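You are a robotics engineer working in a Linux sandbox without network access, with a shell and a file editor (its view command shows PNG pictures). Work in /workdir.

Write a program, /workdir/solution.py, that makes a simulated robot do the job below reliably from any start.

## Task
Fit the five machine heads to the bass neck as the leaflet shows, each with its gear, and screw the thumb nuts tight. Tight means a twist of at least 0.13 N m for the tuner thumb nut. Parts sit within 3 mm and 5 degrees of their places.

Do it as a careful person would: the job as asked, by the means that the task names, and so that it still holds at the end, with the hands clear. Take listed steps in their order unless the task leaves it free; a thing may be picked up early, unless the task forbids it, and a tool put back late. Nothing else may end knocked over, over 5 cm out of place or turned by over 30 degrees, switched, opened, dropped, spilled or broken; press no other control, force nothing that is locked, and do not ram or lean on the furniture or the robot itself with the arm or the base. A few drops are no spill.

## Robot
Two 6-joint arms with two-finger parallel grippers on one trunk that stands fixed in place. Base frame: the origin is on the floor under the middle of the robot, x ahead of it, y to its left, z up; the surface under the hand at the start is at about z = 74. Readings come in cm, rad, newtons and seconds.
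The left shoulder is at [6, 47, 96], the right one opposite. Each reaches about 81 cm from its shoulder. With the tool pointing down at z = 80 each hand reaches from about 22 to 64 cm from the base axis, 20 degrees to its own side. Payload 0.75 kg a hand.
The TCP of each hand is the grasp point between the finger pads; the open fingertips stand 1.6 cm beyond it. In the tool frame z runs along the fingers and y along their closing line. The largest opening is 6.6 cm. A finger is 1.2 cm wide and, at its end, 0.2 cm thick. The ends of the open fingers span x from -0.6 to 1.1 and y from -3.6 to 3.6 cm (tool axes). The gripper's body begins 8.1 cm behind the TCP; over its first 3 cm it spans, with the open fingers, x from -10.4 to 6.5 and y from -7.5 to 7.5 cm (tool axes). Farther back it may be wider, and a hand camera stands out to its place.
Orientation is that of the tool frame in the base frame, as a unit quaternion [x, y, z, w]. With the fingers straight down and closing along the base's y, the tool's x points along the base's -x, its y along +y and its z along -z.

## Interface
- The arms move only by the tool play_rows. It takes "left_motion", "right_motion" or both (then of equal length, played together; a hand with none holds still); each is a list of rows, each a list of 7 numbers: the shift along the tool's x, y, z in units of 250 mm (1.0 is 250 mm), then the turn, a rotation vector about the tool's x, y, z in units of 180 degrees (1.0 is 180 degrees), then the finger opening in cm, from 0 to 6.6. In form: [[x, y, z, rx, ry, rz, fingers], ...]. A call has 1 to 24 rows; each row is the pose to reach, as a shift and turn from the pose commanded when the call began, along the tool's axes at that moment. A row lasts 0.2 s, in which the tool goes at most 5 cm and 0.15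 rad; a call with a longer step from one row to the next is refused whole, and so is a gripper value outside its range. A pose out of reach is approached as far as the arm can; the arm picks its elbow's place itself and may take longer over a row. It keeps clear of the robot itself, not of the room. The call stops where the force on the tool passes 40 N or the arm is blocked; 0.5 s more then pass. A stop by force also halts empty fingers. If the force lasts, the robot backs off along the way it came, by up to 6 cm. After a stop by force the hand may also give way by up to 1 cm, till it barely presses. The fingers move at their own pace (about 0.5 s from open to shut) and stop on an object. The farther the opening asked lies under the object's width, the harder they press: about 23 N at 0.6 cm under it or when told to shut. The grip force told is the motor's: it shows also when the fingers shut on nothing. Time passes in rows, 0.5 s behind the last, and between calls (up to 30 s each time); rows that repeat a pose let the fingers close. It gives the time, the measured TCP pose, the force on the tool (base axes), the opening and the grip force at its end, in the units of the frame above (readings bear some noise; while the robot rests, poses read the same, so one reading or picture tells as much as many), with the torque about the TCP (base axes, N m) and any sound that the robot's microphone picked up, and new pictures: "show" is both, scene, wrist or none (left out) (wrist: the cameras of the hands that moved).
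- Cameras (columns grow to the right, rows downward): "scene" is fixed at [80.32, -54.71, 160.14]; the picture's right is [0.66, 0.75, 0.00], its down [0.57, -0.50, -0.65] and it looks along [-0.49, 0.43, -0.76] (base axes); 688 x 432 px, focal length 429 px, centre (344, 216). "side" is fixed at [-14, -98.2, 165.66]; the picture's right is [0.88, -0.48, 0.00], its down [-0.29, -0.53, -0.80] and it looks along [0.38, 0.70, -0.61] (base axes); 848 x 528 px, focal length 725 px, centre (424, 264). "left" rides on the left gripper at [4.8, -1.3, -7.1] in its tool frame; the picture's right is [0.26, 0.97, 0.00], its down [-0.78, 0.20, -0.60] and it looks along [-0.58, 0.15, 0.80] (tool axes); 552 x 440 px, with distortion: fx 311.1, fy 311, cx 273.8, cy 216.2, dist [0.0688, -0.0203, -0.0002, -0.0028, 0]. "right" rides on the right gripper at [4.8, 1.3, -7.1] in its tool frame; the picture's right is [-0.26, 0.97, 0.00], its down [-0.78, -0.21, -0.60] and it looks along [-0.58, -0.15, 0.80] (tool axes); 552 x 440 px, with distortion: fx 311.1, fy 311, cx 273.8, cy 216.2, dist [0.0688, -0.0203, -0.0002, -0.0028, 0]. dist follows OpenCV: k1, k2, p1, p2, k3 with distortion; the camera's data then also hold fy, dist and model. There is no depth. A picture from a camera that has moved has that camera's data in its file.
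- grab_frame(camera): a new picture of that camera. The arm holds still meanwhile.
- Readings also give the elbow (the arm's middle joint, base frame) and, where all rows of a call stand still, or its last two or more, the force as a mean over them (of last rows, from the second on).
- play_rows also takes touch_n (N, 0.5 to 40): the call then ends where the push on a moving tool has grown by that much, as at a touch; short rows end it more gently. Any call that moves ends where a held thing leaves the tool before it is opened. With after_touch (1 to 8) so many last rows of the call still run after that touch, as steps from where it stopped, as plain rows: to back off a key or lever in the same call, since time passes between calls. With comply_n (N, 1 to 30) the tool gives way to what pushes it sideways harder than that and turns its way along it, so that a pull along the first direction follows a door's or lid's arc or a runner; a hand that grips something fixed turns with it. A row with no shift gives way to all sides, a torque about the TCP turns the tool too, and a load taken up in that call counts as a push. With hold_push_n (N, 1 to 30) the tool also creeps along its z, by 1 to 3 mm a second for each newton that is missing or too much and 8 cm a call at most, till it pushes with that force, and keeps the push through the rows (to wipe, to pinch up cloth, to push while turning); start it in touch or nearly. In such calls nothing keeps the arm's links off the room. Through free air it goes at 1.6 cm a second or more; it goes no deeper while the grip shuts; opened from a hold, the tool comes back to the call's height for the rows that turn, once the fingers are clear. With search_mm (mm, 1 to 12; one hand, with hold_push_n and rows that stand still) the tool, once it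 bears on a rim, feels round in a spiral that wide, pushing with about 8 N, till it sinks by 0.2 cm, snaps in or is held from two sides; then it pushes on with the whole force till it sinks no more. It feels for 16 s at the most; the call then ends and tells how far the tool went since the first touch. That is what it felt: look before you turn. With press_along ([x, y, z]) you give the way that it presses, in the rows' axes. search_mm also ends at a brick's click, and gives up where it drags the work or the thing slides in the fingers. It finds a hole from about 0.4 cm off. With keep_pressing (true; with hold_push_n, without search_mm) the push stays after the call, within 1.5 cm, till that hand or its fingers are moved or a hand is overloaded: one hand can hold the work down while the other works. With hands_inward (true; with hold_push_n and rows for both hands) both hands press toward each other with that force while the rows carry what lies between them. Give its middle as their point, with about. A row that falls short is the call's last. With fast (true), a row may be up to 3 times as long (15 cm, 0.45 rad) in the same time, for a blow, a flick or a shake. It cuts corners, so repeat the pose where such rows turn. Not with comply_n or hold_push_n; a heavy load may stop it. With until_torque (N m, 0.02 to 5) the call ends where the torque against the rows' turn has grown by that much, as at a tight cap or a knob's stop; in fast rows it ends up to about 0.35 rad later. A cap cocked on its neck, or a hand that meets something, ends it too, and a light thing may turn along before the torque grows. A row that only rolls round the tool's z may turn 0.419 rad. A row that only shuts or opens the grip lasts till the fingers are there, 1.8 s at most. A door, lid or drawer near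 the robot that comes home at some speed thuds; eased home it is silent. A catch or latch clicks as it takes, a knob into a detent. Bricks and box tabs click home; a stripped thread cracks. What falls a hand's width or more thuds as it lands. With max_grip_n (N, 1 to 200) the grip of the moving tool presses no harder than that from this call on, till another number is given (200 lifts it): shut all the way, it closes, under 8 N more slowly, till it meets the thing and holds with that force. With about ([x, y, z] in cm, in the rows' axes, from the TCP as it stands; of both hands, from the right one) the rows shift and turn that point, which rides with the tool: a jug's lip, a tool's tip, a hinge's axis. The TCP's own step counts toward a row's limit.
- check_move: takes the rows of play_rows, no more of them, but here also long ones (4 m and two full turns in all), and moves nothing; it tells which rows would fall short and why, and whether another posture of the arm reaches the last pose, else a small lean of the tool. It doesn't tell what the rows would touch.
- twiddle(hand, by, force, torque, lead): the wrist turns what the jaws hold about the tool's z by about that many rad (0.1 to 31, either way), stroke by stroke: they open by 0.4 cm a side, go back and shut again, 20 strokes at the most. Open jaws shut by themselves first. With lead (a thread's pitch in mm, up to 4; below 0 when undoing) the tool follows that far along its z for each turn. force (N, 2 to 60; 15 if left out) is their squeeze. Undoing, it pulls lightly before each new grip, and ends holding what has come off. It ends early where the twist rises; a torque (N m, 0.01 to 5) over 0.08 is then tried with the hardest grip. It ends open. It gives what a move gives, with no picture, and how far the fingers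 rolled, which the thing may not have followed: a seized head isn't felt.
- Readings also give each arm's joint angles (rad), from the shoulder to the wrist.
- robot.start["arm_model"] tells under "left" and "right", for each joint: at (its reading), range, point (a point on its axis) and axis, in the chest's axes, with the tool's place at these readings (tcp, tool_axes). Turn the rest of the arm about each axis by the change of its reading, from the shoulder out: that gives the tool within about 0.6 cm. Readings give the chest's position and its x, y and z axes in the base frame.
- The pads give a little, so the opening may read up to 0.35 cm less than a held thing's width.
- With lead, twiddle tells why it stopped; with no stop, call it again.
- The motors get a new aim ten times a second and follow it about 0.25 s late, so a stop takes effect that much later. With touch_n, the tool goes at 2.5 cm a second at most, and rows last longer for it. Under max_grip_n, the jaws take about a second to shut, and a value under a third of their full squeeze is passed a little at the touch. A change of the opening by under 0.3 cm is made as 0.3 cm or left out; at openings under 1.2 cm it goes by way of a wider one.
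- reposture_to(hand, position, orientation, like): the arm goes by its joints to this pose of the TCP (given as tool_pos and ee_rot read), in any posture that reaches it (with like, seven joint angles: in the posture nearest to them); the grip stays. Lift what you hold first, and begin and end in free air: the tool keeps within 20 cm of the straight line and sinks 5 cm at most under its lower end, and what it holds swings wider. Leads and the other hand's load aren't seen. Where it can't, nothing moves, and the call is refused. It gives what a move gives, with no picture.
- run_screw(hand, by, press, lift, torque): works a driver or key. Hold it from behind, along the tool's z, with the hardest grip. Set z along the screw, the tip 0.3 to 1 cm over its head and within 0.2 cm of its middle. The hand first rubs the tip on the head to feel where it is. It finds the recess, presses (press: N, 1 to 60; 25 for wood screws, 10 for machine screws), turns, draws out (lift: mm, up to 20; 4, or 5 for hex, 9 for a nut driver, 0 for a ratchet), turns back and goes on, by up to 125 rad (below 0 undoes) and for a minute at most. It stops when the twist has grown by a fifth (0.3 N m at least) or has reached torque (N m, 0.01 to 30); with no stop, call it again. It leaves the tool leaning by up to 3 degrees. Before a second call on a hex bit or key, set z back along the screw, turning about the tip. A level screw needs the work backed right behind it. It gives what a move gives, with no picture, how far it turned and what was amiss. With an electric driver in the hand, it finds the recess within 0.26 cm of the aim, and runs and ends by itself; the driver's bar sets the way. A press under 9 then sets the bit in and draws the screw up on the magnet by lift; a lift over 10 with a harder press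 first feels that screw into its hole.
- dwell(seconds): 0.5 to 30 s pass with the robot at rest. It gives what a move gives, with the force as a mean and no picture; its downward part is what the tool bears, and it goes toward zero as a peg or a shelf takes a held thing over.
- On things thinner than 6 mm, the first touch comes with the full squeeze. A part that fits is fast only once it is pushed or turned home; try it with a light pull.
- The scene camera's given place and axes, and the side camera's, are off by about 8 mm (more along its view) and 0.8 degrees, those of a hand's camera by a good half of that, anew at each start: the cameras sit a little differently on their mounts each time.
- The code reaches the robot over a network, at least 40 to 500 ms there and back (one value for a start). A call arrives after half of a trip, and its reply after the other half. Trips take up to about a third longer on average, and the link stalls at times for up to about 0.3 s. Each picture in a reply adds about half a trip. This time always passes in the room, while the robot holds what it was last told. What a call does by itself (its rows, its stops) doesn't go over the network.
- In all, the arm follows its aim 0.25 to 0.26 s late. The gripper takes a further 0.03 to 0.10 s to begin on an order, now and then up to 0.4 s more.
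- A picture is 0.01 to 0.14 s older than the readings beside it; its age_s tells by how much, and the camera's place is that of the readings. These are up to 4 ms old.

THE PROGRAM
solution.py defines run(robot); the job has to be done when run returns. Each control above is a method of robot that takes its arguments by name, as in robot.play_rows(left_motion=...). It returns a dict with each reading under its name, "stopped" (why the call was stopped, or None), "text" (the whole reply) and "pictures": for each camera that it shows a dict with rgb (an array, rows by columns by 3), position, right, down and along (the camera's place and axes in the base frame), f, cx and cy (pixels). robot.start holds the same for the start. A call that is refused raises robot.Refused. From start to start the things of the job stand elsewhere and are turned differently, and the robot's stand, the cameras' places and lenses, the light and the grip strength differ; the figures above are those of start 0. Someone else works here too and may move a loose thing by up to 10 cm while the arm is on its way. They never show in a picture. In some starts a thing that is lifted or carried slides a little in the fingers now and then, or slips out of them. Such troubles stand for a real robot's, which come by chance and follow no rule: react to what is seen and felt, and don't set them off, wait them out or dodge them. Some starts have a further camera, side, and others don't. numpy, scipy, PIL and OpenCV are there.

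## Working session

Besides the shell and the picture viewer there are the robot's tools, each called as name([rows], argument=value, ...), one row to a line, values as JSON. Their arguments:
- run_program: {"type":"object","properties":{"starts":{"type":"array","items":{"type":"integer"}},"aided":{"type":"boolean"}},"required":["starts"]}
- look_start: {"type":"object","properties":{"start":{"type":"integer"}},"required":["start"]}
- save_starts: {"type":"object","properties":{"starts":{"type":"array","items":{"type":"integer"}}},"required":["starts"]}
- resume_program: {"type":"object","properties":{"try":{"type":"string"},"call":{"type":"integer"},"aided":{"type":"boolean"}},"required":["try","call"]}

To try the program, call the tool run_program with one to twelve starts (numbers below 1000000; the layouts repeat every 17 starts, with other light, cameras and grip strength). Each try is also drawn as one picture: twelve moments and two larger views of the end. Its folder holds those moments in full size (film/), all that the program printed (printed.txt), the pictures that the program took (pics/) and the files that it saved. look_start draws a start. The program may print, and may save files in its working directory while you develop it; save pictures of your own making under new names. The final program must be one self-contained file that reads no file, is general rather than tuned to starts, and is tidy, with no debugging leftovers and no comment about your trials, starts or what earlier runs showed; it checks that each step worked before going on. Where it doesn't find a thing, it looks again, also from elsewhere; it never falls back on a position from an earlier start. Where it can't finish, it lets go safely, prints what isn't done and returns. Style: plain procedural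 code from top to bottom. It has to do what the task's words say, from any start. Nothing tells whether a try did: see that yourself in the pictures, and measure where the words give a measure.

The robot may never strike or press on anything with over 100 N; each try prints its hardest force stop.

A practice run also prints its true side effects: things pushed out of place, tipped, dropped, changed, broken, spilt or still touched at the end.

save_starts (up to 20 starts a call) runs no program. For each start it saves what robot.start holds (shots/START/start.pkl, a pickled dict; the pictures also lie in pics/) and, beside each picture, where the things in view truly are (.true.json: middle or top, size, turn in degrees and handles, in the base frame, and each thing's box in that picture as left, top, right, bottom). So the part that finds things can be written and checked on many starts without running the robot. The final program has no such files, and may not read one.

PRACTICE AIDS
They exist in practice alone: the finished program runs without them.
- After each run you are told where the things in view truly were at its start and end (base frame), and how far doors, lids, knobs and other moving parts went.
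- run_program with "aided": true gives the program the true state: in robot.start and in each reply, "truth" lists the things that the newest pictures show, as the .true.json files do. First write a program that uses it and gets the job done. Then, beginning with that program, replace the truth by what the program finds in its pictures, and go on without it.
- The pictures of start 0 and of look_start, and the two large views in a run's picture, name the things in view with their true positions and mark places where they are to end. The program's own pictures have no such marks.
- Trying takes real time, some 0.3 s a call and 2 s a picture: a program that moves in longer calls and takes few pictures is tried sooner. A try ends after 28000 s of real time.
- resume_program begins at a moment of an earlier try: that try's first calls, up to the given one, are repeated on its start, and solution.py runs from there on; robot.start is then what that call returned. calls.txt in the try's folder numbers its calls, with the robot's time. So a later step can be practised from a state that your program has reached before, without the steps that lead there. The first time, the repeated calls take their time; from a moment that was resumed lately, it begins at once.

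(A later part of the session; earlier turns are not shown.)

run_program(starts=[0,1,2,3,5,6,7,8,9,10,14,15])

```text
start 0: the program ran to its end; ended at 1337 s after 613 calls; force stops 0; side effects: none; picture: runs/042_start0/film.png
truly, at the start (base frame, cm): machine head middle [43.2, 39.9, 75.2], turned 135.0 degrees; tuner gear middle [36.9, -21.0, 76.4], turned -90.0 degrees; machine head middle [50.1, 26.8, 76.5], turned 110.0 degrees; tuner gear middle [36.9, -26.6, 76.4], turned -90.0 degrees; machine head middle [34.9, 2.4, 76.5], turned -120.0 degrees; tuner gear middle [36.9, -32.2, 76.4], turned -90.0 degrees; machine head middle [34.3, 33.2, 75.6], turned -36.0 degrees; tuner gear middle [36.9, -37.8, 76.4], turned -90.0 degrees; machine head middle [37.0, 16.7, 76.5], turned 176.0 degrees; tuner gear middle [36.9, -43.4, 76.4], turned -90.0 degrees; tuner thumb nut middle [36.4, -9.4, 75.8], turned -165.0 degrees; tuner thumb nut middle [53.8, -21.8, 75.8], turned 47.0 degrees; tuner thumb nut middle [29.3, -8.7, 75.8], turned 109.0 degrees; tuner thumb nut middle [43.0, -35.1, 75.8], turned -118.0 degrees; tuner thumb nut middle [43.1, -48.1, 75.8], turned -50.0 degrees; neck work board middle [43.1, -17.5, 76.3], turned -90.0 degrees
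truly, at the end (base frame, cm): machine head middle [43.2, 39.9, 75.2], turned 135.0 degrees; tuner gear middle [36.9, -21.0, 76.4], turned -90.0 degrees; machine head middle [42.4, -8.9, 78.4], turned -93.0 degrees; tuner gear middle [36.9, -26.6, 76.4], turned -90.0 degrees; machine head middle [52.0, 0.9, 78.4], turned 90.0 degrees; tuner gear middle [36.9, -32.2, 76.4], turned -90.0 degrees; machine head middle [42.4, -3.3, 78.4], turned -90.0 degrees; tuner gear middle [36.9, -37.8, 76.4], turned -90.0 degrees; machine head middle [52.0, -4.8, 78.4], turned 92.0 degrees; tuner gear middle [36.9, -43.4, 76.4], turned -90.0 degrees; tuner thumb nut middle [36.4, -9.4, 75.8], turned -165.0 degrees; tuner thumb nut middle [53.8, -21.8, 75.8], turned 47.0 degrees; tuner thumb nut middle [29.3, -8.7, 75.8], turned 109.0 degrees; tuner thumb nut middle [43.0, -35.1, 75.8], turned -118.0 degrees; tuner thumb nut middle [43.1, -48.1, 75.8], turned -50.0 degrees; bass neck middle [46.9, -31.0, 77.9], turned -90.0 degrees
Giving up: a machine head can't be fitted
Not done at hole 1: no gear, thumb nut
Not done at hole 2: no gear, thumb nut
Not done at hole 3: no gear, thumb nut
Not done at hole 4: no gear, thumb nut
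Not done at hole 5: no machine head, gear, thumb nut

start 1: the program ran to its end; ended at 460 s after 201 calls; force stops 4, the hardest at 42 N; side effects: bass neck is still touched; picture: runs/042_start1/film.png
truly, at the start (base frame, cm): machine head middle [49.2, 39.5, 75.8], turned 169.0 degrees; tuner gear middle [36.9, -16.0, 76.4], turned -90.0 degrees; machine head middle [43.4, 29.1, 76.3], turned 175.0 degrees; tuner gear middle [36.9, -21.6, 76.4], turned -90.0 degrees; machine head middle [34.1, 13.3, 76.5], turned 101.0 degrees; tuner gear middle [36.9, -27.2, 76.4], turned -90.0 degrees; machine head middle [40.0, 38.9, 77.6], turned -88.0 degrees; tuner gear middle [36.9, -32.8, 76.4], turned -90.0 degrees; machine head middle [28.9, 24.8, 76.5], turned -52.0 degrees; tuner gear middle [36.9, -38.4, 76.4], turned -90.0 degrees; tuner thumb nut middle [57.4, -7.6, 75.8], turned 101.0 degrees; tuner thumb nut middle [28.0, -19.4, 75.8], turned -179.0 degrees; tuner thumb nut middle [37.7, -11.6, 75.8], turned 51.0 degrees; tuner thumb nut middle [54.0, -12.9, 75.8], turned -73.0 degrees; tuner thumb nut middle [31.5, -45.9, 75.8], turned 30.0 degrees; bass neck middle [46.8, -25.9, 77.9], turned -90.0 degrees
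truly, at the end (base frame, cm): machine head middle [49.3, 39.5, 75.8], turned 169.0 degrees; tuner gear middle [36.9, -16.0, 76.4], turned -90.0 degrees; machine head middle [52.1, 0.0, 78.4], turned 89.0 degrees; tuner gear middle [36.9, -21.6, 76.4], turned -90.0 degrees; machine head middle [52.1, 5.7, 78.4], turned 88.0 degrees; tuner gear middle [36.9, -27.2, 76.4], turned -90.0 degrees; machine head middle [40.1, 38.9, 77.6], turned -88.0 degrees; tuner gear middle [36.9, -32.8, 76.4], turned -90.0 degrees; machine head middle [28.0, 25.5, 76.5], turned -57.0 degrees; tuner gear middle [36.9, -38.4, 76.4], turned -90.0 degrees; tuner thumb nut middle [57.4, -7.6, 75.8], turned 101.0 degrees; tuner thumb nut middle [28.0, -19.4, 75.8], turned -179.0 degrees; tuner thumb nut middle [37.7, -11.6, 75.8], turned 51.0 degrees; tuner thumb nut middle [54.0, -12.9, 75.8], turned -73.0 degrees; tuner thumb nut middle [31.5, -45.9, 75.8], turned 30.0 degrees; bass neck middle [46.9, -26.0, 77.9], turned -90.0 degrees
Giving up: the hands can't be freed
While clearing the hands: the left hand was stopped: stopped in row 5 (left hand): the force on the tool passed its limit at 40 N (the readings are from after the stop); the commanded pose is now the measured one
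While clearing the hands: no free way for the left hand
Not done at hole 1: no gear, thumb nut
Not done at hole 2: no gear, thumb nut
Not done at hole 3: no machine head, gear, thumb nut
Not done at hole 4: no machine head, gear, thumb nut
Not done at hole 5: no machine head, gear, thumb nut

start 2: the program ran to its end; ended at 2774 s after 1252 calls; force stops 0; side effects: machine head on the floor; head gear on the floor; head nut on the floor; picture: runs/042_start2/film.png
truly, at the start (base frame, cm): machine head middle [54.8, 42.5, 75.2], turned 97.0 degrees; tuner gear middle [41.9, -21.0, 76.4], turned -90.0 degrees; machine head middle [38.0, 14.0, 76.5], turned -95.0 degrees; tuner gear middle [41.9, -26.6, 76.4], turned -90.0 degrees; machine head middle [54.2, 17.0, 76.5], turned -10.0 degrees; tuner gear middle [41.9, -32.2, 76.4], turned -90.0 degrees; machine head middle [37.7, 37.5, 75.8], turned 79.0 degrees; tuner gear middle [41.9, -37.8, 76.4], turned -90.0 degrees; machine head middle [35.8, 6.5, 76.5], turned 160.0 degrees; tuner gear middle [41.9, -43.4, 76.4], turned -90.0 degrees; tuner thumb nut middle [47.5, -17.1, 75.8], turned -91.0 degrees; tuner thumb nut middle [29.7, -26.8, 74.5], turned 162.0 degrees; tuner thumb nut middle [60.1, -23.3, 75.8], turned 166.0 degrees; tuner thumb nut middle [42.5, -13.6, 75.8], turned -162.0 degrees; tuner thumb nut middle [47.7, -46.8, 75.8], turned 28.0 degrees; neck work board middle [48.1, -17.5, 76.3], turned -90.0 degrees
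truly, at the end (base frame, cm): machine head middle [47.5, -3.2, 78.4], turned -90.0 degrees; tuner gear middle [54.3, -0.2, 79.7], turned -147.0 degrees; machine head middle [57.0, -5.1, 78.4], turned 87.0 degrees; tuner gear middle [54.3, -6.0, 79.7], turned -155.0 degrees; machine head middle [40.5, -13.1, 3.9], turned 79.0 degrees; tuner gear middle [38.3, -13.7, 1.5], turned -119.0 degrees; machine head middle [47.5, 2.6, 78.4], turned -90.0 degrees; tuner gear middle [50.2, -2.2, 79.7], turned 159.0 degrees; machine head middle [57.0, 0.7, 78.4], turned 87.0 degrees; tuner gear middle [50.2, 3.6, 79.7], turned 34.0 degrees; tuner thumb nut middle [54.3, -6.0, 80.6], turned -86.0 degrees; tuner thumb nut middle [50.4, -7.9, 79.7], turned -106.0 degrees; tuner thumb nut middle [37.0, -13.5, 1.9], turned -87.0 degrees; tuner thumb nut middle [54.3, -0.2, 80.6], turned 127.0 degrees; tuner thumb nut middle [51.0, -5.4, 79.9], turned 57.0 degrees; bass neck middle [51.9, -30.9, 77.9], turned -90.0 degrees
Giving up: a thumb nut can't be fitted
Not done at hole 3: no thumb nut
Not done at hole 4: no thumb nut
Not done at hole 5: no thumb nut

start 3: the program ran to its end; ended at 690 s after 356 calls; force stops 4, the hardest at 40 N; side effects: machine head is still touched; picture: runs/042_start3/film.png
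truly, at the start (base frame, cm): machine head middle [60.0, 33.4, 75.1], turned -103.0 degrees; tuner gear middle [41.9, -26.0, 76.4], turned -90.0 degrees; machine head middle [57.4, 18.2, 77.9], turned -90.0 degrees; tuner gear middle [41.9, -31.6, 76.4], turned -90.0 degrees; machine head middle [57.4, 11.0, 77.9], turned -90.0 degrees; tuner gear middle [41.9, -37.2, 76.4], turned -90.0 degrees; machine head middle [39.3, 35.9, 75.2], turned 49.0 degrees; tuner gear middle [41.9, -42.8, 76.4], turned -90.0 degrees; machine head middle [35.9, -10.2, 76.5], turned -151.0 degrees; tuner gear middle [41.9, -48.4, 76.4], turned -90.0 degrees; tuner thumb nut middle [59.7, -29.1, 75.8], turned -138.0 degrees; tuner thumb nut middle [47.6, -28.2, 75.8], turned 107.0 degrees; tuner thumb nut middle [42.2, -17.8, 75.8], turned -64.0 degrees; tuner thumb nut middle [35.7, -45.7, 75.8], turned 98.0 degrees; tuner thumb nut middle [29.5, -39.0, 74.5], turned 41.0 degrees; neck work board middle [48.1, -22.5, 76.3], turned -90.0 degrees
truly, at the end (base frame, cm): machine head middle [60.0, 33.5, 75.1], turned -103.0 degrees; tuner gear middle [41.9, -26.0, 76.4], turned -90.0 degrees; machine head middle [56.9, -9.8, 78.4], turned 90.0 degrees; tuner gear middle [41.9, -31.6, 76.4], turned -90.0 degrees; machine head middle [56.9, -4.0, 78.4], turned 90.0 degrees; tuner gear middle [41.9, -37.2, 76.4], turned -90.0 degrees; machine head middle [39.3, 35.9, 75.2], turned 49.0 degrees; tuner gear middle [41.9, -42.8, 76.4], turned -90.0 degrees; machine head middle [28.3, -44.5, 96.5], turned 6.0 degrees; tuner gear middle [41.9, -48.4, 76.4], turned -90.0 degrees; tuner thumb nut middle [59.7, -29.1, 75.8], turned -138.0 degrees; tuner thumb nut middle [47.6, -28.2,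 75.8], turned 107.0 degrees; tuner thumb nut middle [42.2, -17.8, 75.8], turned -64.0 degrees; tuner thumb nut middle [35.7, -45.7, 75.8], turned 98.0 degrees; tuner thumb nut middle [29.5, -39.0, 74.5], turned 41.0 degrees; bass neck middle [51.8, -35.9, 77.9], turned -90.0 degrees
Giving up: the hands can't be freed
While clearing the hands: the right hand was stopped: stopped in row 8 (right hand): the force on the tool passed its limit at 40 N (the readings are from after the stop); the commanded pose is now the measured one
Not done at hole 1: no gear, thumb nut
Not done at hole 2: no gear, thumb nut
Not done at hole 3: no machine head, gear, thumb nut
Not done at hole 4: no machine head, gear, thumb nut
Not done at hole 5: no machine head, gear, thumb nut

start 5: the program ran to its end; ended at 2852 s after 1219 calls; force stops 0; side effects: none; picture: runs/042_start5/film.png
truly, at the start (base frame, cm): machine head middle [50.9, 43.9, 75.1], turned -163.0 degrees; tuner gear middle [31.9, -16.0, 76.4], turned -90.0 degrees; machine head middle [36.8, 23.4, 76.5], turned -111.0 degrees; tuner gear middle [31.9, -21.6, 76.4], turned -90.0 degrees; machine head middle [48.3, 23.0, 77.8], turned 135.0 degrees; tuner gear middle [31.9, -27.2, 76.4], turned -90.0 degrees; machine head middle [33.2, 47.3, 75.2], turned 74.0 degrees; tuner gear middle [31.9, -32.8, 76.4], turned -90.0 degrees; machine head middle [22.3, 6.4, 75.8], turned -121.0 degrees; tuner gear middle [31.9, -38.4, 76.4], turned -90.0 degrees; tuner thumb nut middle [27.0, -5.8, 75.8], turned 24.0 degrees; tuner thumb nut middle [36.9, -22.9, 75.8], turned -174.0 degrees; tuner thumb nut middle [47.4, -12.4, 75.8], turned -123.0 degrees; tuner thumb nut middle [26.4, -14.4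, 75.8], turned 69.0 degrees; tuner thumb nut middle [28.0, -40.3, 75.8], turned -95.0 degrees; neck work board middle [38.1, -12.5, 76.3], turned -90.0 degrees
truly, at the end (base frame, cm): machine head middle [37.4, 2.1, 78.4], turned -93.0 degrees; tuner gear middle [44.2, 5.0, 79.7], turned -19.0 degrees; machine head middle [37.4, -3.7, 78.4], turned -93.0 degrees; tuner gear middle [44.3, -0.8, 79.7], turned -64.0 degrees; machine head middle [47.0, 0.1, 78.4], turned 87.0 degrees; tuner gear middle [40.1, -2.7, 79.7], turned -33.0 degrees; machine head middle [37.4, 8.0, 78.4], turned -93.0 degrees; tuner gear middle [40.1, 3.1, 79.7], turned 59.0 degrees; machine head middle [47.0, 6.0, 78.4], turned 88.0 degrees; tuner gear middle [40.1, 8.9, 79.7], turned 29.0 degrees; tuner thumb nut middle [44.2, -0.8, 80.6], turned -30.0 degrees; tuner thumb nut middle [40.1, 3.0, 80.6], turned 47.0 degrees; tuner thumb nut middle [44.3, 5.0, 80.6], turned -100.0 degrees; tuner thumb nut middle [40.1, -2.8, 80.6], turned 40.0 degrees; tuner thumb nut middle [40.1, 8.9, 80.6], turned 21.0 degrees; bass neck middle [41.9, -25.8, 77.9], turned -90.0 degrees
All five machine heads are on, each with its gear and a tight thumb nut.

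start 6: the program ran to its end; ended at 1619 s after 726 calls; force stops 0; side effects: none; picture: runs/042_start6/film.png
truly, at the start (base frame, cm): machine head middle [59.8, 35.4, 77.5], turned -56.0 degrees; tuner gear middle [41.9, -21.0, 76.4], turned -90.0 degrees; machine head middle [50.9, 22.4, 76.5], turned 179.0 degrees; tuner gear middle [41.9, -26.6, 76.4], turned -90.0 degrees; machine head middle [33.5, 11.0, 76.5], turned 128.0 degrees; tuner gear middle [41.9, -32.2, 76.4], turned -90.0 degrees; machine head middle [40.1, 39.3, 75.1], turned -129.0 degrees; tuner gear middle [41.9, -37.8, 76.4], turned -90.0 degrees; machine head middle [37.8, 24.3, 76.5], turned -122.0 degrees; tuner gear middle [41.9, -43.4, 76.4], turned -90.0 degrees; tuner thumb nut middle [40.9, -11.9, 75.8], turned 49.0 degrees; tuner thumb nut middle [57.0, -24.4, 75.8], turned 122.0 degrees; tuner thumb nut middle [56.0, -20.6, 75.8], turned -19.0 degrees; tuner thumb nut middle [29.9, -38.2, 74.5], turned 15.0 degrees; tuner thumb nut middle [36.1, -48.1, 75.8], turned 105.0 degrees; neck work board middle [48.1, -17.5, 76.3], turned -90.0 degrees
truly, at the end (base frame, cm): machine head middle [47.4, -9.0, 78.4], turned -90.0 degrees; tuner gear middle [54.4, -0.1, 79.7], turned -115.0 degrees; machine head middle [57.1, 1.0, 78.4], turned 91.0 degrees; tuner gear middle [54.4, -5.9, 79.7], turned -128.0 degrees; machine head middle [47.5, 2.8, 78.4], turned -93.0 degrees; tuner gear middle [54.6, -6.0, 80.4], turned -19.0 degrees; machine head middle [47.5, -3.1, 78.4], turned -92.0 degrees; tuner gear middle [41.9, -37.8, 76.4], turned -90.0 degrees; machine head middle [57.1, -4.8, 78.4], turned 90.0 degrees; tuner gear middle [41.9, -43.4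, 76.4], turned -90.0 degrees; tuner thumb nut middle [40.9, -11.9, 75.8], turned 49.0 degrees; tuner thumb nut middle [57.0, -24.4, 75.8], turned 122.0 degrees; tuner thumb nut middle [56.0, -20.6, 75.8], turned -19.0 degrees; tuner thumb nut middle [29.9, -38.2, 74.5], turned 15.0 degrees; tuner thumb nut middle [36.1, -48.1, 75.8], turned 104.0 degrees; bass neck middle [51.9, -30.9, 77.9], turned -90.0 degrees
Giving up: a gear can't be fitted
Not done at hole 1: no thumb nut
Not done at hole 2: no gear, thumb nut
Not done at hole 3: no gear, thumb nut
Not done at hole 4: no gear, thumb nut
Not done at hole 5: no gear, thumb nut

start 7: the program ran to its end; ended at 332 s after 131 calls; force stops 1, the hardest at 40 N; side effects: machine head is still touched; picture: runs/042_start7/film.png
truly, at the start (base frame, cm): machine head middle [56.5, 40.7, 75.7], turned -108.0 degrees; tuner gear middle [46.9, -16.0, 76.4], turned -90.0 degrees; machine head middle [62.4, 28.2, 77.9], turned -90.0 degrees; tuner gear middle [46.9, -21.6, 76.4], turned -90.0 degrees; machine head middle [65.1, 18.8, 77.8], turned 95.0 degrees; tuner gear middle [46.9, -27.2, 76.4], turned -90.0 degrees; machine head middle [46.3, 37.3, 77.6], turned 58.0 degrees; tuner gear middle [46.9, -32.8, 76.4], turned -90.0 degrees; machine head middle [35.2, 25.8, 75.8], turned 147.0 degrees; tuner gear middle [46.9, -38.4, 76.4], turned -90.0 degrees; tuner thumb nut middle [49.5, -9.4, 75.8], turned 64.0 degrees; tuner thumb nut middle [52.1, -19.7, 75.8], turned 111.0 degrees; tuner thumb nut middle [53.4, -29.5, 75.8], turned 171.0 degrees; tuner thumb nut middle [51.2, -5.8, 75.8], turned -107.0 degrees; tuner thumb nut middle [48.2, -46.1, 75.8], turned 124.0 degrees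; bass neck middle [56.8, -25.9, 77.9], turned -90.0 degrees
truly, at the end (base frame, cm): machine head middle [56.5, 40.7, 75.7], turned -108.0 degrees; tuner gear middle [46.9, -16.0, 76.4], turned -90.0 degrees; machine head middle [62.4, 28.2, 77.9], turned -90.0 degrees; tuner gear middle [46.9, -21.6, 76.4], turned -90.0 degrees; machine head middle [24.9, 43.4, 95.2], turned -107.0 degrees; tuner gear middle [46.9, -27.2, 76.4], turned -90.0 degrees; machine head middle [46.3, 37.3, 77.6], turned 58.0 degrees; tuner gear middle [46.9, -32.8, 76.4], turned -90.0 degrees; machine head middle [35.2, 25.8, 75.8], turned 147.0 degrees; tuner gear middle [46.9, -38.4, 76.4], turned -90.0 degrees; tuner thumb nut middle [49.5, -9.4, 75.8], turned 64.0 degrees; tuner thumb nut middle [52.1, -19.7, 75.8], turned 111.0 degrees; tuner thumb nut middle [53.4, -29.5, 75.8], turned 171.0 degrees; tuner thumb nut middle [39.8, -20.5, 75.8], turned 53.0 degrees; tuner thumb nut middle [48.2, -46.1, 75.8], turned 124.0 degrees; bass neck middle [56.8, -25.9, 77.9], turned -90.0 degrees
Giving up: the hands can't be freed
While clearing the hands: no free way for the left hand
Not done at hole 1: no machine head, gear, thumb nut
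Not done at hole 2: no machine head, gear, thumb nut
Not done at hole 3: no machine head, gear, thumb nut
Not done at hole 4: no machine head, gear, thumb nut
Not done at hole 5: no machine head, gear, thumb nut

start 8: the program ran to its end; ended at 3232 s after 1428 calls; force stops 3, the hardest at 48 N; side effects: none; picture: runs/042_start8/film.png
truly, at the start (base frame, cm): machine head middle [56.5, 33.3, 75.5], turned -19.0 degrees; tuner gear middle [41.9, -21.0, 76.4], turned -90.0 degrees; machine head middle [57.4, 23.3, 77.9], turned -90.0 degrees; tuner gear middle [41.9, -26.6, 76.4], turned -90.0 degrees; machine head middle [33.4, 3.2, 75.7], turned 56.0 degrees; tuner gear middle [41.9, -32.2, 76.4], turned -90.0 degrees; machine head middle [39.9, 35.9, 75.8], turned 171.0 degrees; tuner gear middle [41.9, -37.8, 76.4], turned -90.0 degrees; machine head middle [38.8, 19.5, 76.3], turned -22.0 degrees; tuner gear middle [41.9, -43.4, 76.4], turned -90.0 degrees; tuner thumb nut middle [45.1, -7.1, 75.8], turned 87.0 degrees; tuner thumb nut middle [38.5, -13.2, 75.8], turned 59.0 degrees; tuner thumb nut middle [58.9, -17.8, 75.8], turned 148.0 degrees; tuner thumb nut middle [33.0, -6.6, 75.8], turned 35.0 degrees; tuner thumb nut middle [42.9, -48.7, 75.8], turned 35.0 degrees; neck work board middle [48.1, -17.5, 76.3], turned -90.0 degrees
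truly, at the end (base frame, cm): machine head middle [47.4, -2.9, 78.4], turned -90.0 degrees; tuner gear middle [54.4, 0.0, 79.7], turned 117.0 degrees; machine head middle [47.5, -9.0, 78.4], turned -87.0 degrees; tuner gear middle [54.3, -5.8, 79.7], turned 46.0 degrees; machine head middle [57.1, 0.9, 78.4], turned 87.0 degrees; tuner gear middle [50.1, -7.8, 79.7], turned -104.0 degrees; machine head middle [47.4, 2.8, 78.4], turned -90.0 degrees; tuner gear middle [50.1, -1.9, 79.7], turned 123.0 degrees; machine head middle [57.1, -4.9, 78.4], turned 87.0 degrees; tuner gear middle [50.1, 3.9, 79.7], turned 91.0 degrees; tuner thumb nut middle [45.2, -7.1, 75.8], turned 87.0 degrees; tuner thumb nut middle [54.3, -5.8, 80.6], turned -6.0 degrees; tuner thumb nut middle [54.3, 0.0, 80.6], turned -160.0 degrees; tuner thumb nut middle [50.1, -7.8, 80.6], turned -45.0 degrees; tuner thumb nut middle [50.1, -1.9, 80.6], turned -62.0 degrees; bass neck middle [51.9, -30.7, 77.9], turned -90.0 degrees
Giving up: a thumb nut can't be fitted
Not done at hole 5: no thumb nut

start 9: the program ran to its end; ended at 3510 s after 1518 calls; force stops 0; side effects: none; picture: runs/042_start9/film.png
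truly, at the start (base frame, cm): machine head middle [62.2, 44.7, 75.2], turned 29.0 degrees; tuner gear middle [41.9, -16.0, 76.4], turned -90.0 degrees; machine head middle [57.4, 28.2, 77.9], turned -90.0 degrees; tuner gear middle [41.9, -21.6, 76.4], turned -90.0 degrees; machine head middle [57.4, 21.0, 77.9], turned -90.0 degrees; tuner gear middle [41.9, -27.2, 76.4], turned -90.0 degrees; machine head middle [44.0, 46.0, 75.2], turned 58.0 degrees; tuner gear middle [41.9, -32.8, 76.4], turned -90.0 degrees; machine head middle [40.8, 21.9, 76.5], turned -149.0 degrees; tuner gear middle [41.9, -38.4, 76.4], turned -90.0 degrees; tuner thumb nut middle [59.9, -5.3, 75.8], turned -117.0 degrees; tuner thumb nut middle [43.1, -10.2, 75.8], turned -81.0 degrees; tuner thumb nut middle [41.3, -2.0, 75.8], turned 147.0 degrees; tuner thumb nut middle [56.3, -27.4, 75.8], turned -75.0 degrees; tuner thumb nut middle [37.8, -45.0, 75.8], turned 66.0 degrees; neck work board middle [48.1, -12.5, 76.3], turned -90.0 degrees
truly, at the end (base frame, cm): machine head middle [47.3, 2.1, 78.4], turned -93.0 degrees; tuner gear middle [50.1, -2.8, 79.7], turned 143.0 degrees; machine head middle [57.0, 0.1, 78.4], turned 87.0 degrees; tuner gear middle [54.2, 5.1, 79.7], turned 27.0 degrees; machine head middle [57.0, 5.9, 78.4], turned 87.0 degrees; tuner gear middle [54.3, -0.8, 79.7], turned 138.0 degrees; machine head middle [47.3, 7.8, 78.4], turned -92.0 degrees; tuner gear middle [50.1, 3.0, 79.7], turned 46.0 degrees; machine head middle [47.3, -3.7, 78.4], turned -93.0 degrees; tuner gear middle [50.1, 8.8, 79.7], turned 74.0 degrees; tuner thumb nut middle [54.2, 5.0, 80.6], turned 158.0 degrees; tuner thumb nut middle [54.2, -0.8, 80.6], turned -140.0 degrees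; tuner thumb nut middle [50.1, -2.8, 80.6], turned 179.0 degrees; tuner thumb nut middle [50.1, 8.8, 80.6], turned 85.0 degrees; tuner thumb nut middle [50.1, 3.0, 80.6], turned -18.0 degrees; bass neck middle [51.8, -25.8, 77.9], turned -90.0 degrees
All five machine heads are on, each with its gear and a tight thumb nut.

start 10: the program ran to its end; ended at 1967 s after 1071 calls; force stops 0; side effects: none; picture: runs/042_start10/film.png
truly, at the start (base frame, cm): machine head middle [57.6, 49.7, 75.2], turned 123.0 degrees; tuner gear middle [41.9, -11.0, 76.4], turned -90.0 degrees; machine head middle [34.9, 31.3, 76.5], turned -54.0 degrees; tuner gear middle [41.9, -16.6, 76.4], turned -90.0 degrees; machine head middle [56.2, 23.7, 77.6], turned 95.0 degrees; tuner gear middle [41.9, -22.2, 76.4], turned -90.0 degrees; machine head middle [45.7, 49.6, 75.2], turned 148.0 degrees; tuner gear middle [41.9, -27.8, 76.4], turned -90.0 degrees; machine head middle [32.5, 10.7, 75.8], turned -126.0 degrees; tuner gear middle [41.9, -33.4, 76.4], turned -90.0 degrees; tuner thumb nut middle [29.6, -4.5, 74.5], turned 60.0 degrees; tuner thumb nut middle [29.9, 2.6, 74.8], turned -94.0 degrees; tuner thumb nut middle [31.9, -20.9, 75.8], turned 47.0 degrees; tuner thumb nut middle [59.0, -6.9, 75.8], turned -168.0 degrees; tuner thumb nut middle [32.1, -40.3, 75.8], turned -61.0 degrees; bass neck middle [51.8, -20.9, 77.9], turned -90.0 degrees
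truly, at the end (base frame, cm): machine head middle [47.4, 12.7, 78.4], turned -93.0 degrees; tuner gear middle [54.3, 9.8, 79.7], turned -105.0 degrees; machine head middle [47.3, 1.1, 78.4], turned -93.0 degrees; tuner gear middle [54.5, 9.7, 80.4], turned 47.0 degrees; machine head middle [57.0, 11.0, 78.4], turned 91.0 degrees; tuner gear middle [37.7, 2.5, 75.6], turned -136.0 degrees; machine head middle [47.3, 6.9, 78.4], turned -93.0 degrees; tuner gear middle [34.6, 8.6, 75.6], turned 23.0 degrees; machine head middle [57.0, 5.1, 78.4], turned 90.0 degrees; tuner gear middle [37.8, -3.5, 75.6], turned 162.0 degrees; tuner thumb nut middle [29.6, -4.5, 74.5], turned 60.0 degrees; tuner thumb nut middle [29.9, 2.6, 74.8], turned -94.0 degrees; tuner thumb nut middle [31.9, -20.9, 75.8], turned 47.0 degrees; tuner thumb nut middle [59.0, -6.9, 75.8], turned -168.0 degrees; tuner thumb nut middle [32.1, -40.3, 75.8], turned -61.0 degrees; bass neck middle [51.8, -20.9, 77.9], turned -90.0 degrees
Giving up: a gear can't be fitted
Not done at hole 1: no gear, thumb nut
Not done at hole 2: no gear, thumb nut
Not done at hole 3: no gear, thumb nut
Not done at hole 4: no gear, thumb nut
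Not done at hole 5: no gear, thumb nut

start 14: the program ran to its end; ended at 3243 s after 1430 calls; force stops 0; side effects: none; picture: runs/042_start14/film.png
truly, at the start (base frame, cm): machine head middle [31.0, 34.3, 75.8], turned -95.0 degrees; tuner gear middle [41.9, -16.0, 76.4], turned -90.0 degrees; machine head middle [61.6, 26.3, 77.6], turned -114.0 degrees; tuner gear middle [41.9, -21.6, 76.4], turned -90.0 degrees; machine head middle [37.1, 13.2, 76.5], turned -155.0 degrees; tuner gear middle [41.9, -27.2, 76.4], turned -90.0 degrees; machine head middle [43.9, 39.9, 77.2], turned -84.0 degrees; tuner gear middle [41.9, -32.8, 76.4], turned -90.0 degrees; machine head middle [46.9, 25.5, 77.6], turned 177.0 degrees; tuner gear middle [41.9, -38.4, 76.4], turned -90.0 degrees; tuner thumb nut middle [59.1, -7.3, 75.8], turned -16.0 degrees; tuner thumb nut middle [29.7, -14.2, 74.5], turned 38.0 degrees; tuner thumb nut middle [45.7, -16.1, 75.8], turned -14.0 degrees; tuner thumb nut middle [34.4, -11.9, 75.8], turned -94.0 degrees; tuner thumb nut middle [31.6, -39.9, 75.8], turned -153.0 degrees; neck work board middle [48.1, -12.5, 76.3], turned -90.0 degrees
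truly, at the end (base frame, cm): machine head middle [47.4, 2.0, 78.4], turned -93.0 degrees; tuner gear middle [54.4, 4.9, 79.7], turned 23.0 degrees; machine head middle [47.4, -3.8, 78.4], turned -92.0 degrees; tuner gear middle [54.3, -0.9, 79.7], turned 39.0 degrees; machine head middle [57.1, 5.9, 78.4], turned 90.0 degrees; tuner gear middle [50.1, -2.8, 79.7], turned 127.0 degrees; machine head middle [47.4, 7.9, 78.4], turned -93.0 degrees; tuner gear middle [50.2, 2.9, 79.7], turned 114.0 degrees; machine head middle [57.0, 0.0, 78.4], turned 88.0 degrees; tuner gear middle [50.1, 8.8, 79.7], turned 65.0 degrees; tuner thumb nut middle [54.4, 4.9, 80.6], turned 5.0 degrees; tuner thumb nut middle [50.2, 2.9, 80.6], turned 39.0 degrees; tuner thumb nut middle [54.3, -0.9, 80.6], turned 45.0 degrees; tuner thumb nut middle [50.1, -2.8, 80.6], turned 95.0 degrees; tuner thumb nut middle [50.2, 8.8, 80.6], turned -13.0 degrees; bass neck middle [51.9, -25.8, 77.9], turned -90.0 degrees
All five machine heads are on, each with its gear and a tight thumb nut.

start 15: the program ran to its end; ended at 3072 s after 1342 calls; force stops 0; side effects: none; picture: runs/042_start15/film.png
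truly, at the start (base frame, cm): machine head middle [55.8, 39.9, 75.2], turned 127.0 degrees; tuner gear middle [41.9, -21.0, 76.4], turned -90.0 degrees; machine head middle [50.3, 25.5, 76.5], turned 13.0 degrees; tuner gear middle [41.9, -26.6, 76.4], turned -90.0 degrees; machine head middle [52.3, 13.0, 76.5], turned -124.0 degrees; tuner gear middle [41.9, -32.2, 76.4], turned -90.0 degrees; machine head middle [44.9, 40.4, 75.2], turned 39.0 degrees; tuner gear middle [41.9, -37.8, 76.4], turned -90.0 degrees; machine head middle [35.5, 14.8, 76.5], turned -112.0 degrees; tuner gear middle [41.9, -43.4, 76.4], turned -90.0 degrees; tuner thumb nut middle [38.1, -12.7, 75.8], turned -115.0 degrees; tuner thumb nut middle [43.2, -10.9, 75.8], turned -131.0 degrees; tuner thumb nut middle [30.3, -37.0, 74.9], turned -136.0 degrees; tuner thumb nut middle [36.5, -40.0, 75.8], turned 8.0 degrees; tuner thumb nut middle [47.4, -48.5, 75.8], turned -2.0 degrees; neck work board middle [48.1, -17.5, 76.3], turned -90.0 degrees
truly, at the end (base frame, cm): machine head middle [47.5, -2.8, 78.4], turned -93.0 degrees; tuner gear middle [54.4, 0.1, 79.7], turned 175.0 degrees; machine head middle [57.1, -4.8, 78.4], turned 87.0 degrees; tuner gear middle [54.3, -5.7, 79.7], turned 131.0 degrees; machine head middle [57.1, 1.0, 78.4], turned 87.0 degrees; tuner gear middle [50.2, -7.7, 79.7], turned 170.0 degrees; machine head middle [47.5, 3.1, 78.4], turned -94.0 degrees; tuner gear middle [50.2, -1.8, 79.7], turned 171.0 degrees; machine head middle [47.5, -8.6, 78.4], turned -93.0 degrees; tuner gear middle [50.2, 4.0, 79.7], turned 103.0 degrees; tuner thumb nut middle [54.3, -5.7, 80.6], turned -94.0 degrees; tuner thumb nut middle [54.3, 0.1, 80.6], turned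 -129.0 degrees; tuner thumb nut middle [50.2, 4.0, 80.6], turned 91.0 degrees; tuner thumb nut middle [50.2, -7.7, 80.6], turned 137.0 degrees; tuner thumb nut middle [50.2, -1.9, 80.6], turned 3.0 degrees; bass neck middle [51.9, -30.7, 77.9], turned -90.0 degrees
All five machine heads are on, each with its gear and a tight thumb nut.
```

```bash
cd /workdir; ls; ls src dev exp; wc -l src/*.py; pgrep -af mem; free -m
```

```text
dev
exp
old
pics
runs
shots
solution.py
src
start0
v
dev:
Hs.pkl
arm.py
ba.pkl
ba.py
ba2.py
base0.py
build.py
cal13.pkl
feas.py
fit0.py
headfit.pkl
init.py
kin0.py
kin1.py
lib.py
mock.py
plot.py
rect.py
sheet.py
show.py
sub.py
t1.py
t2.py
t3.py
tools.py
vis0.py

exp:
e1.py
e10.py
e11.py
e12.py
e13.py
e14.py
e15.py
e16.py
e17.py
e18.py
e19.py
e2.py
e20.py
e21.py
e22.py
e3.py
e4.py
e5.py
e6.py
e7.py
e8.py
e9.py
full.py

src:
10_math.py
20_arm.py
30_camera.py
35_room.py
40_holes.py
45_survey.py
50_shapes.py
55_find.py
60_grasps.py
65_handle.py
70_screw.py
80_job.py
  100 src/10_math.py
  158 src/20_arm.py
   80 src/30_camera.py
  187 src/35_room.py
  114 src/40_holes.py
   88 src/45_survey.py
  164 src/50_shapes.py
  194 src/55_find.py
  183 src/60_grasps.py
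  216 src/65_handle.py
   87 src/70_screw.py
  204 src/80_job.py
 1775 total
               total        used        free      shared  buff/cache   available
Mem:            3984         362        3340          13         517        3622
Swap:              0           0           0
```

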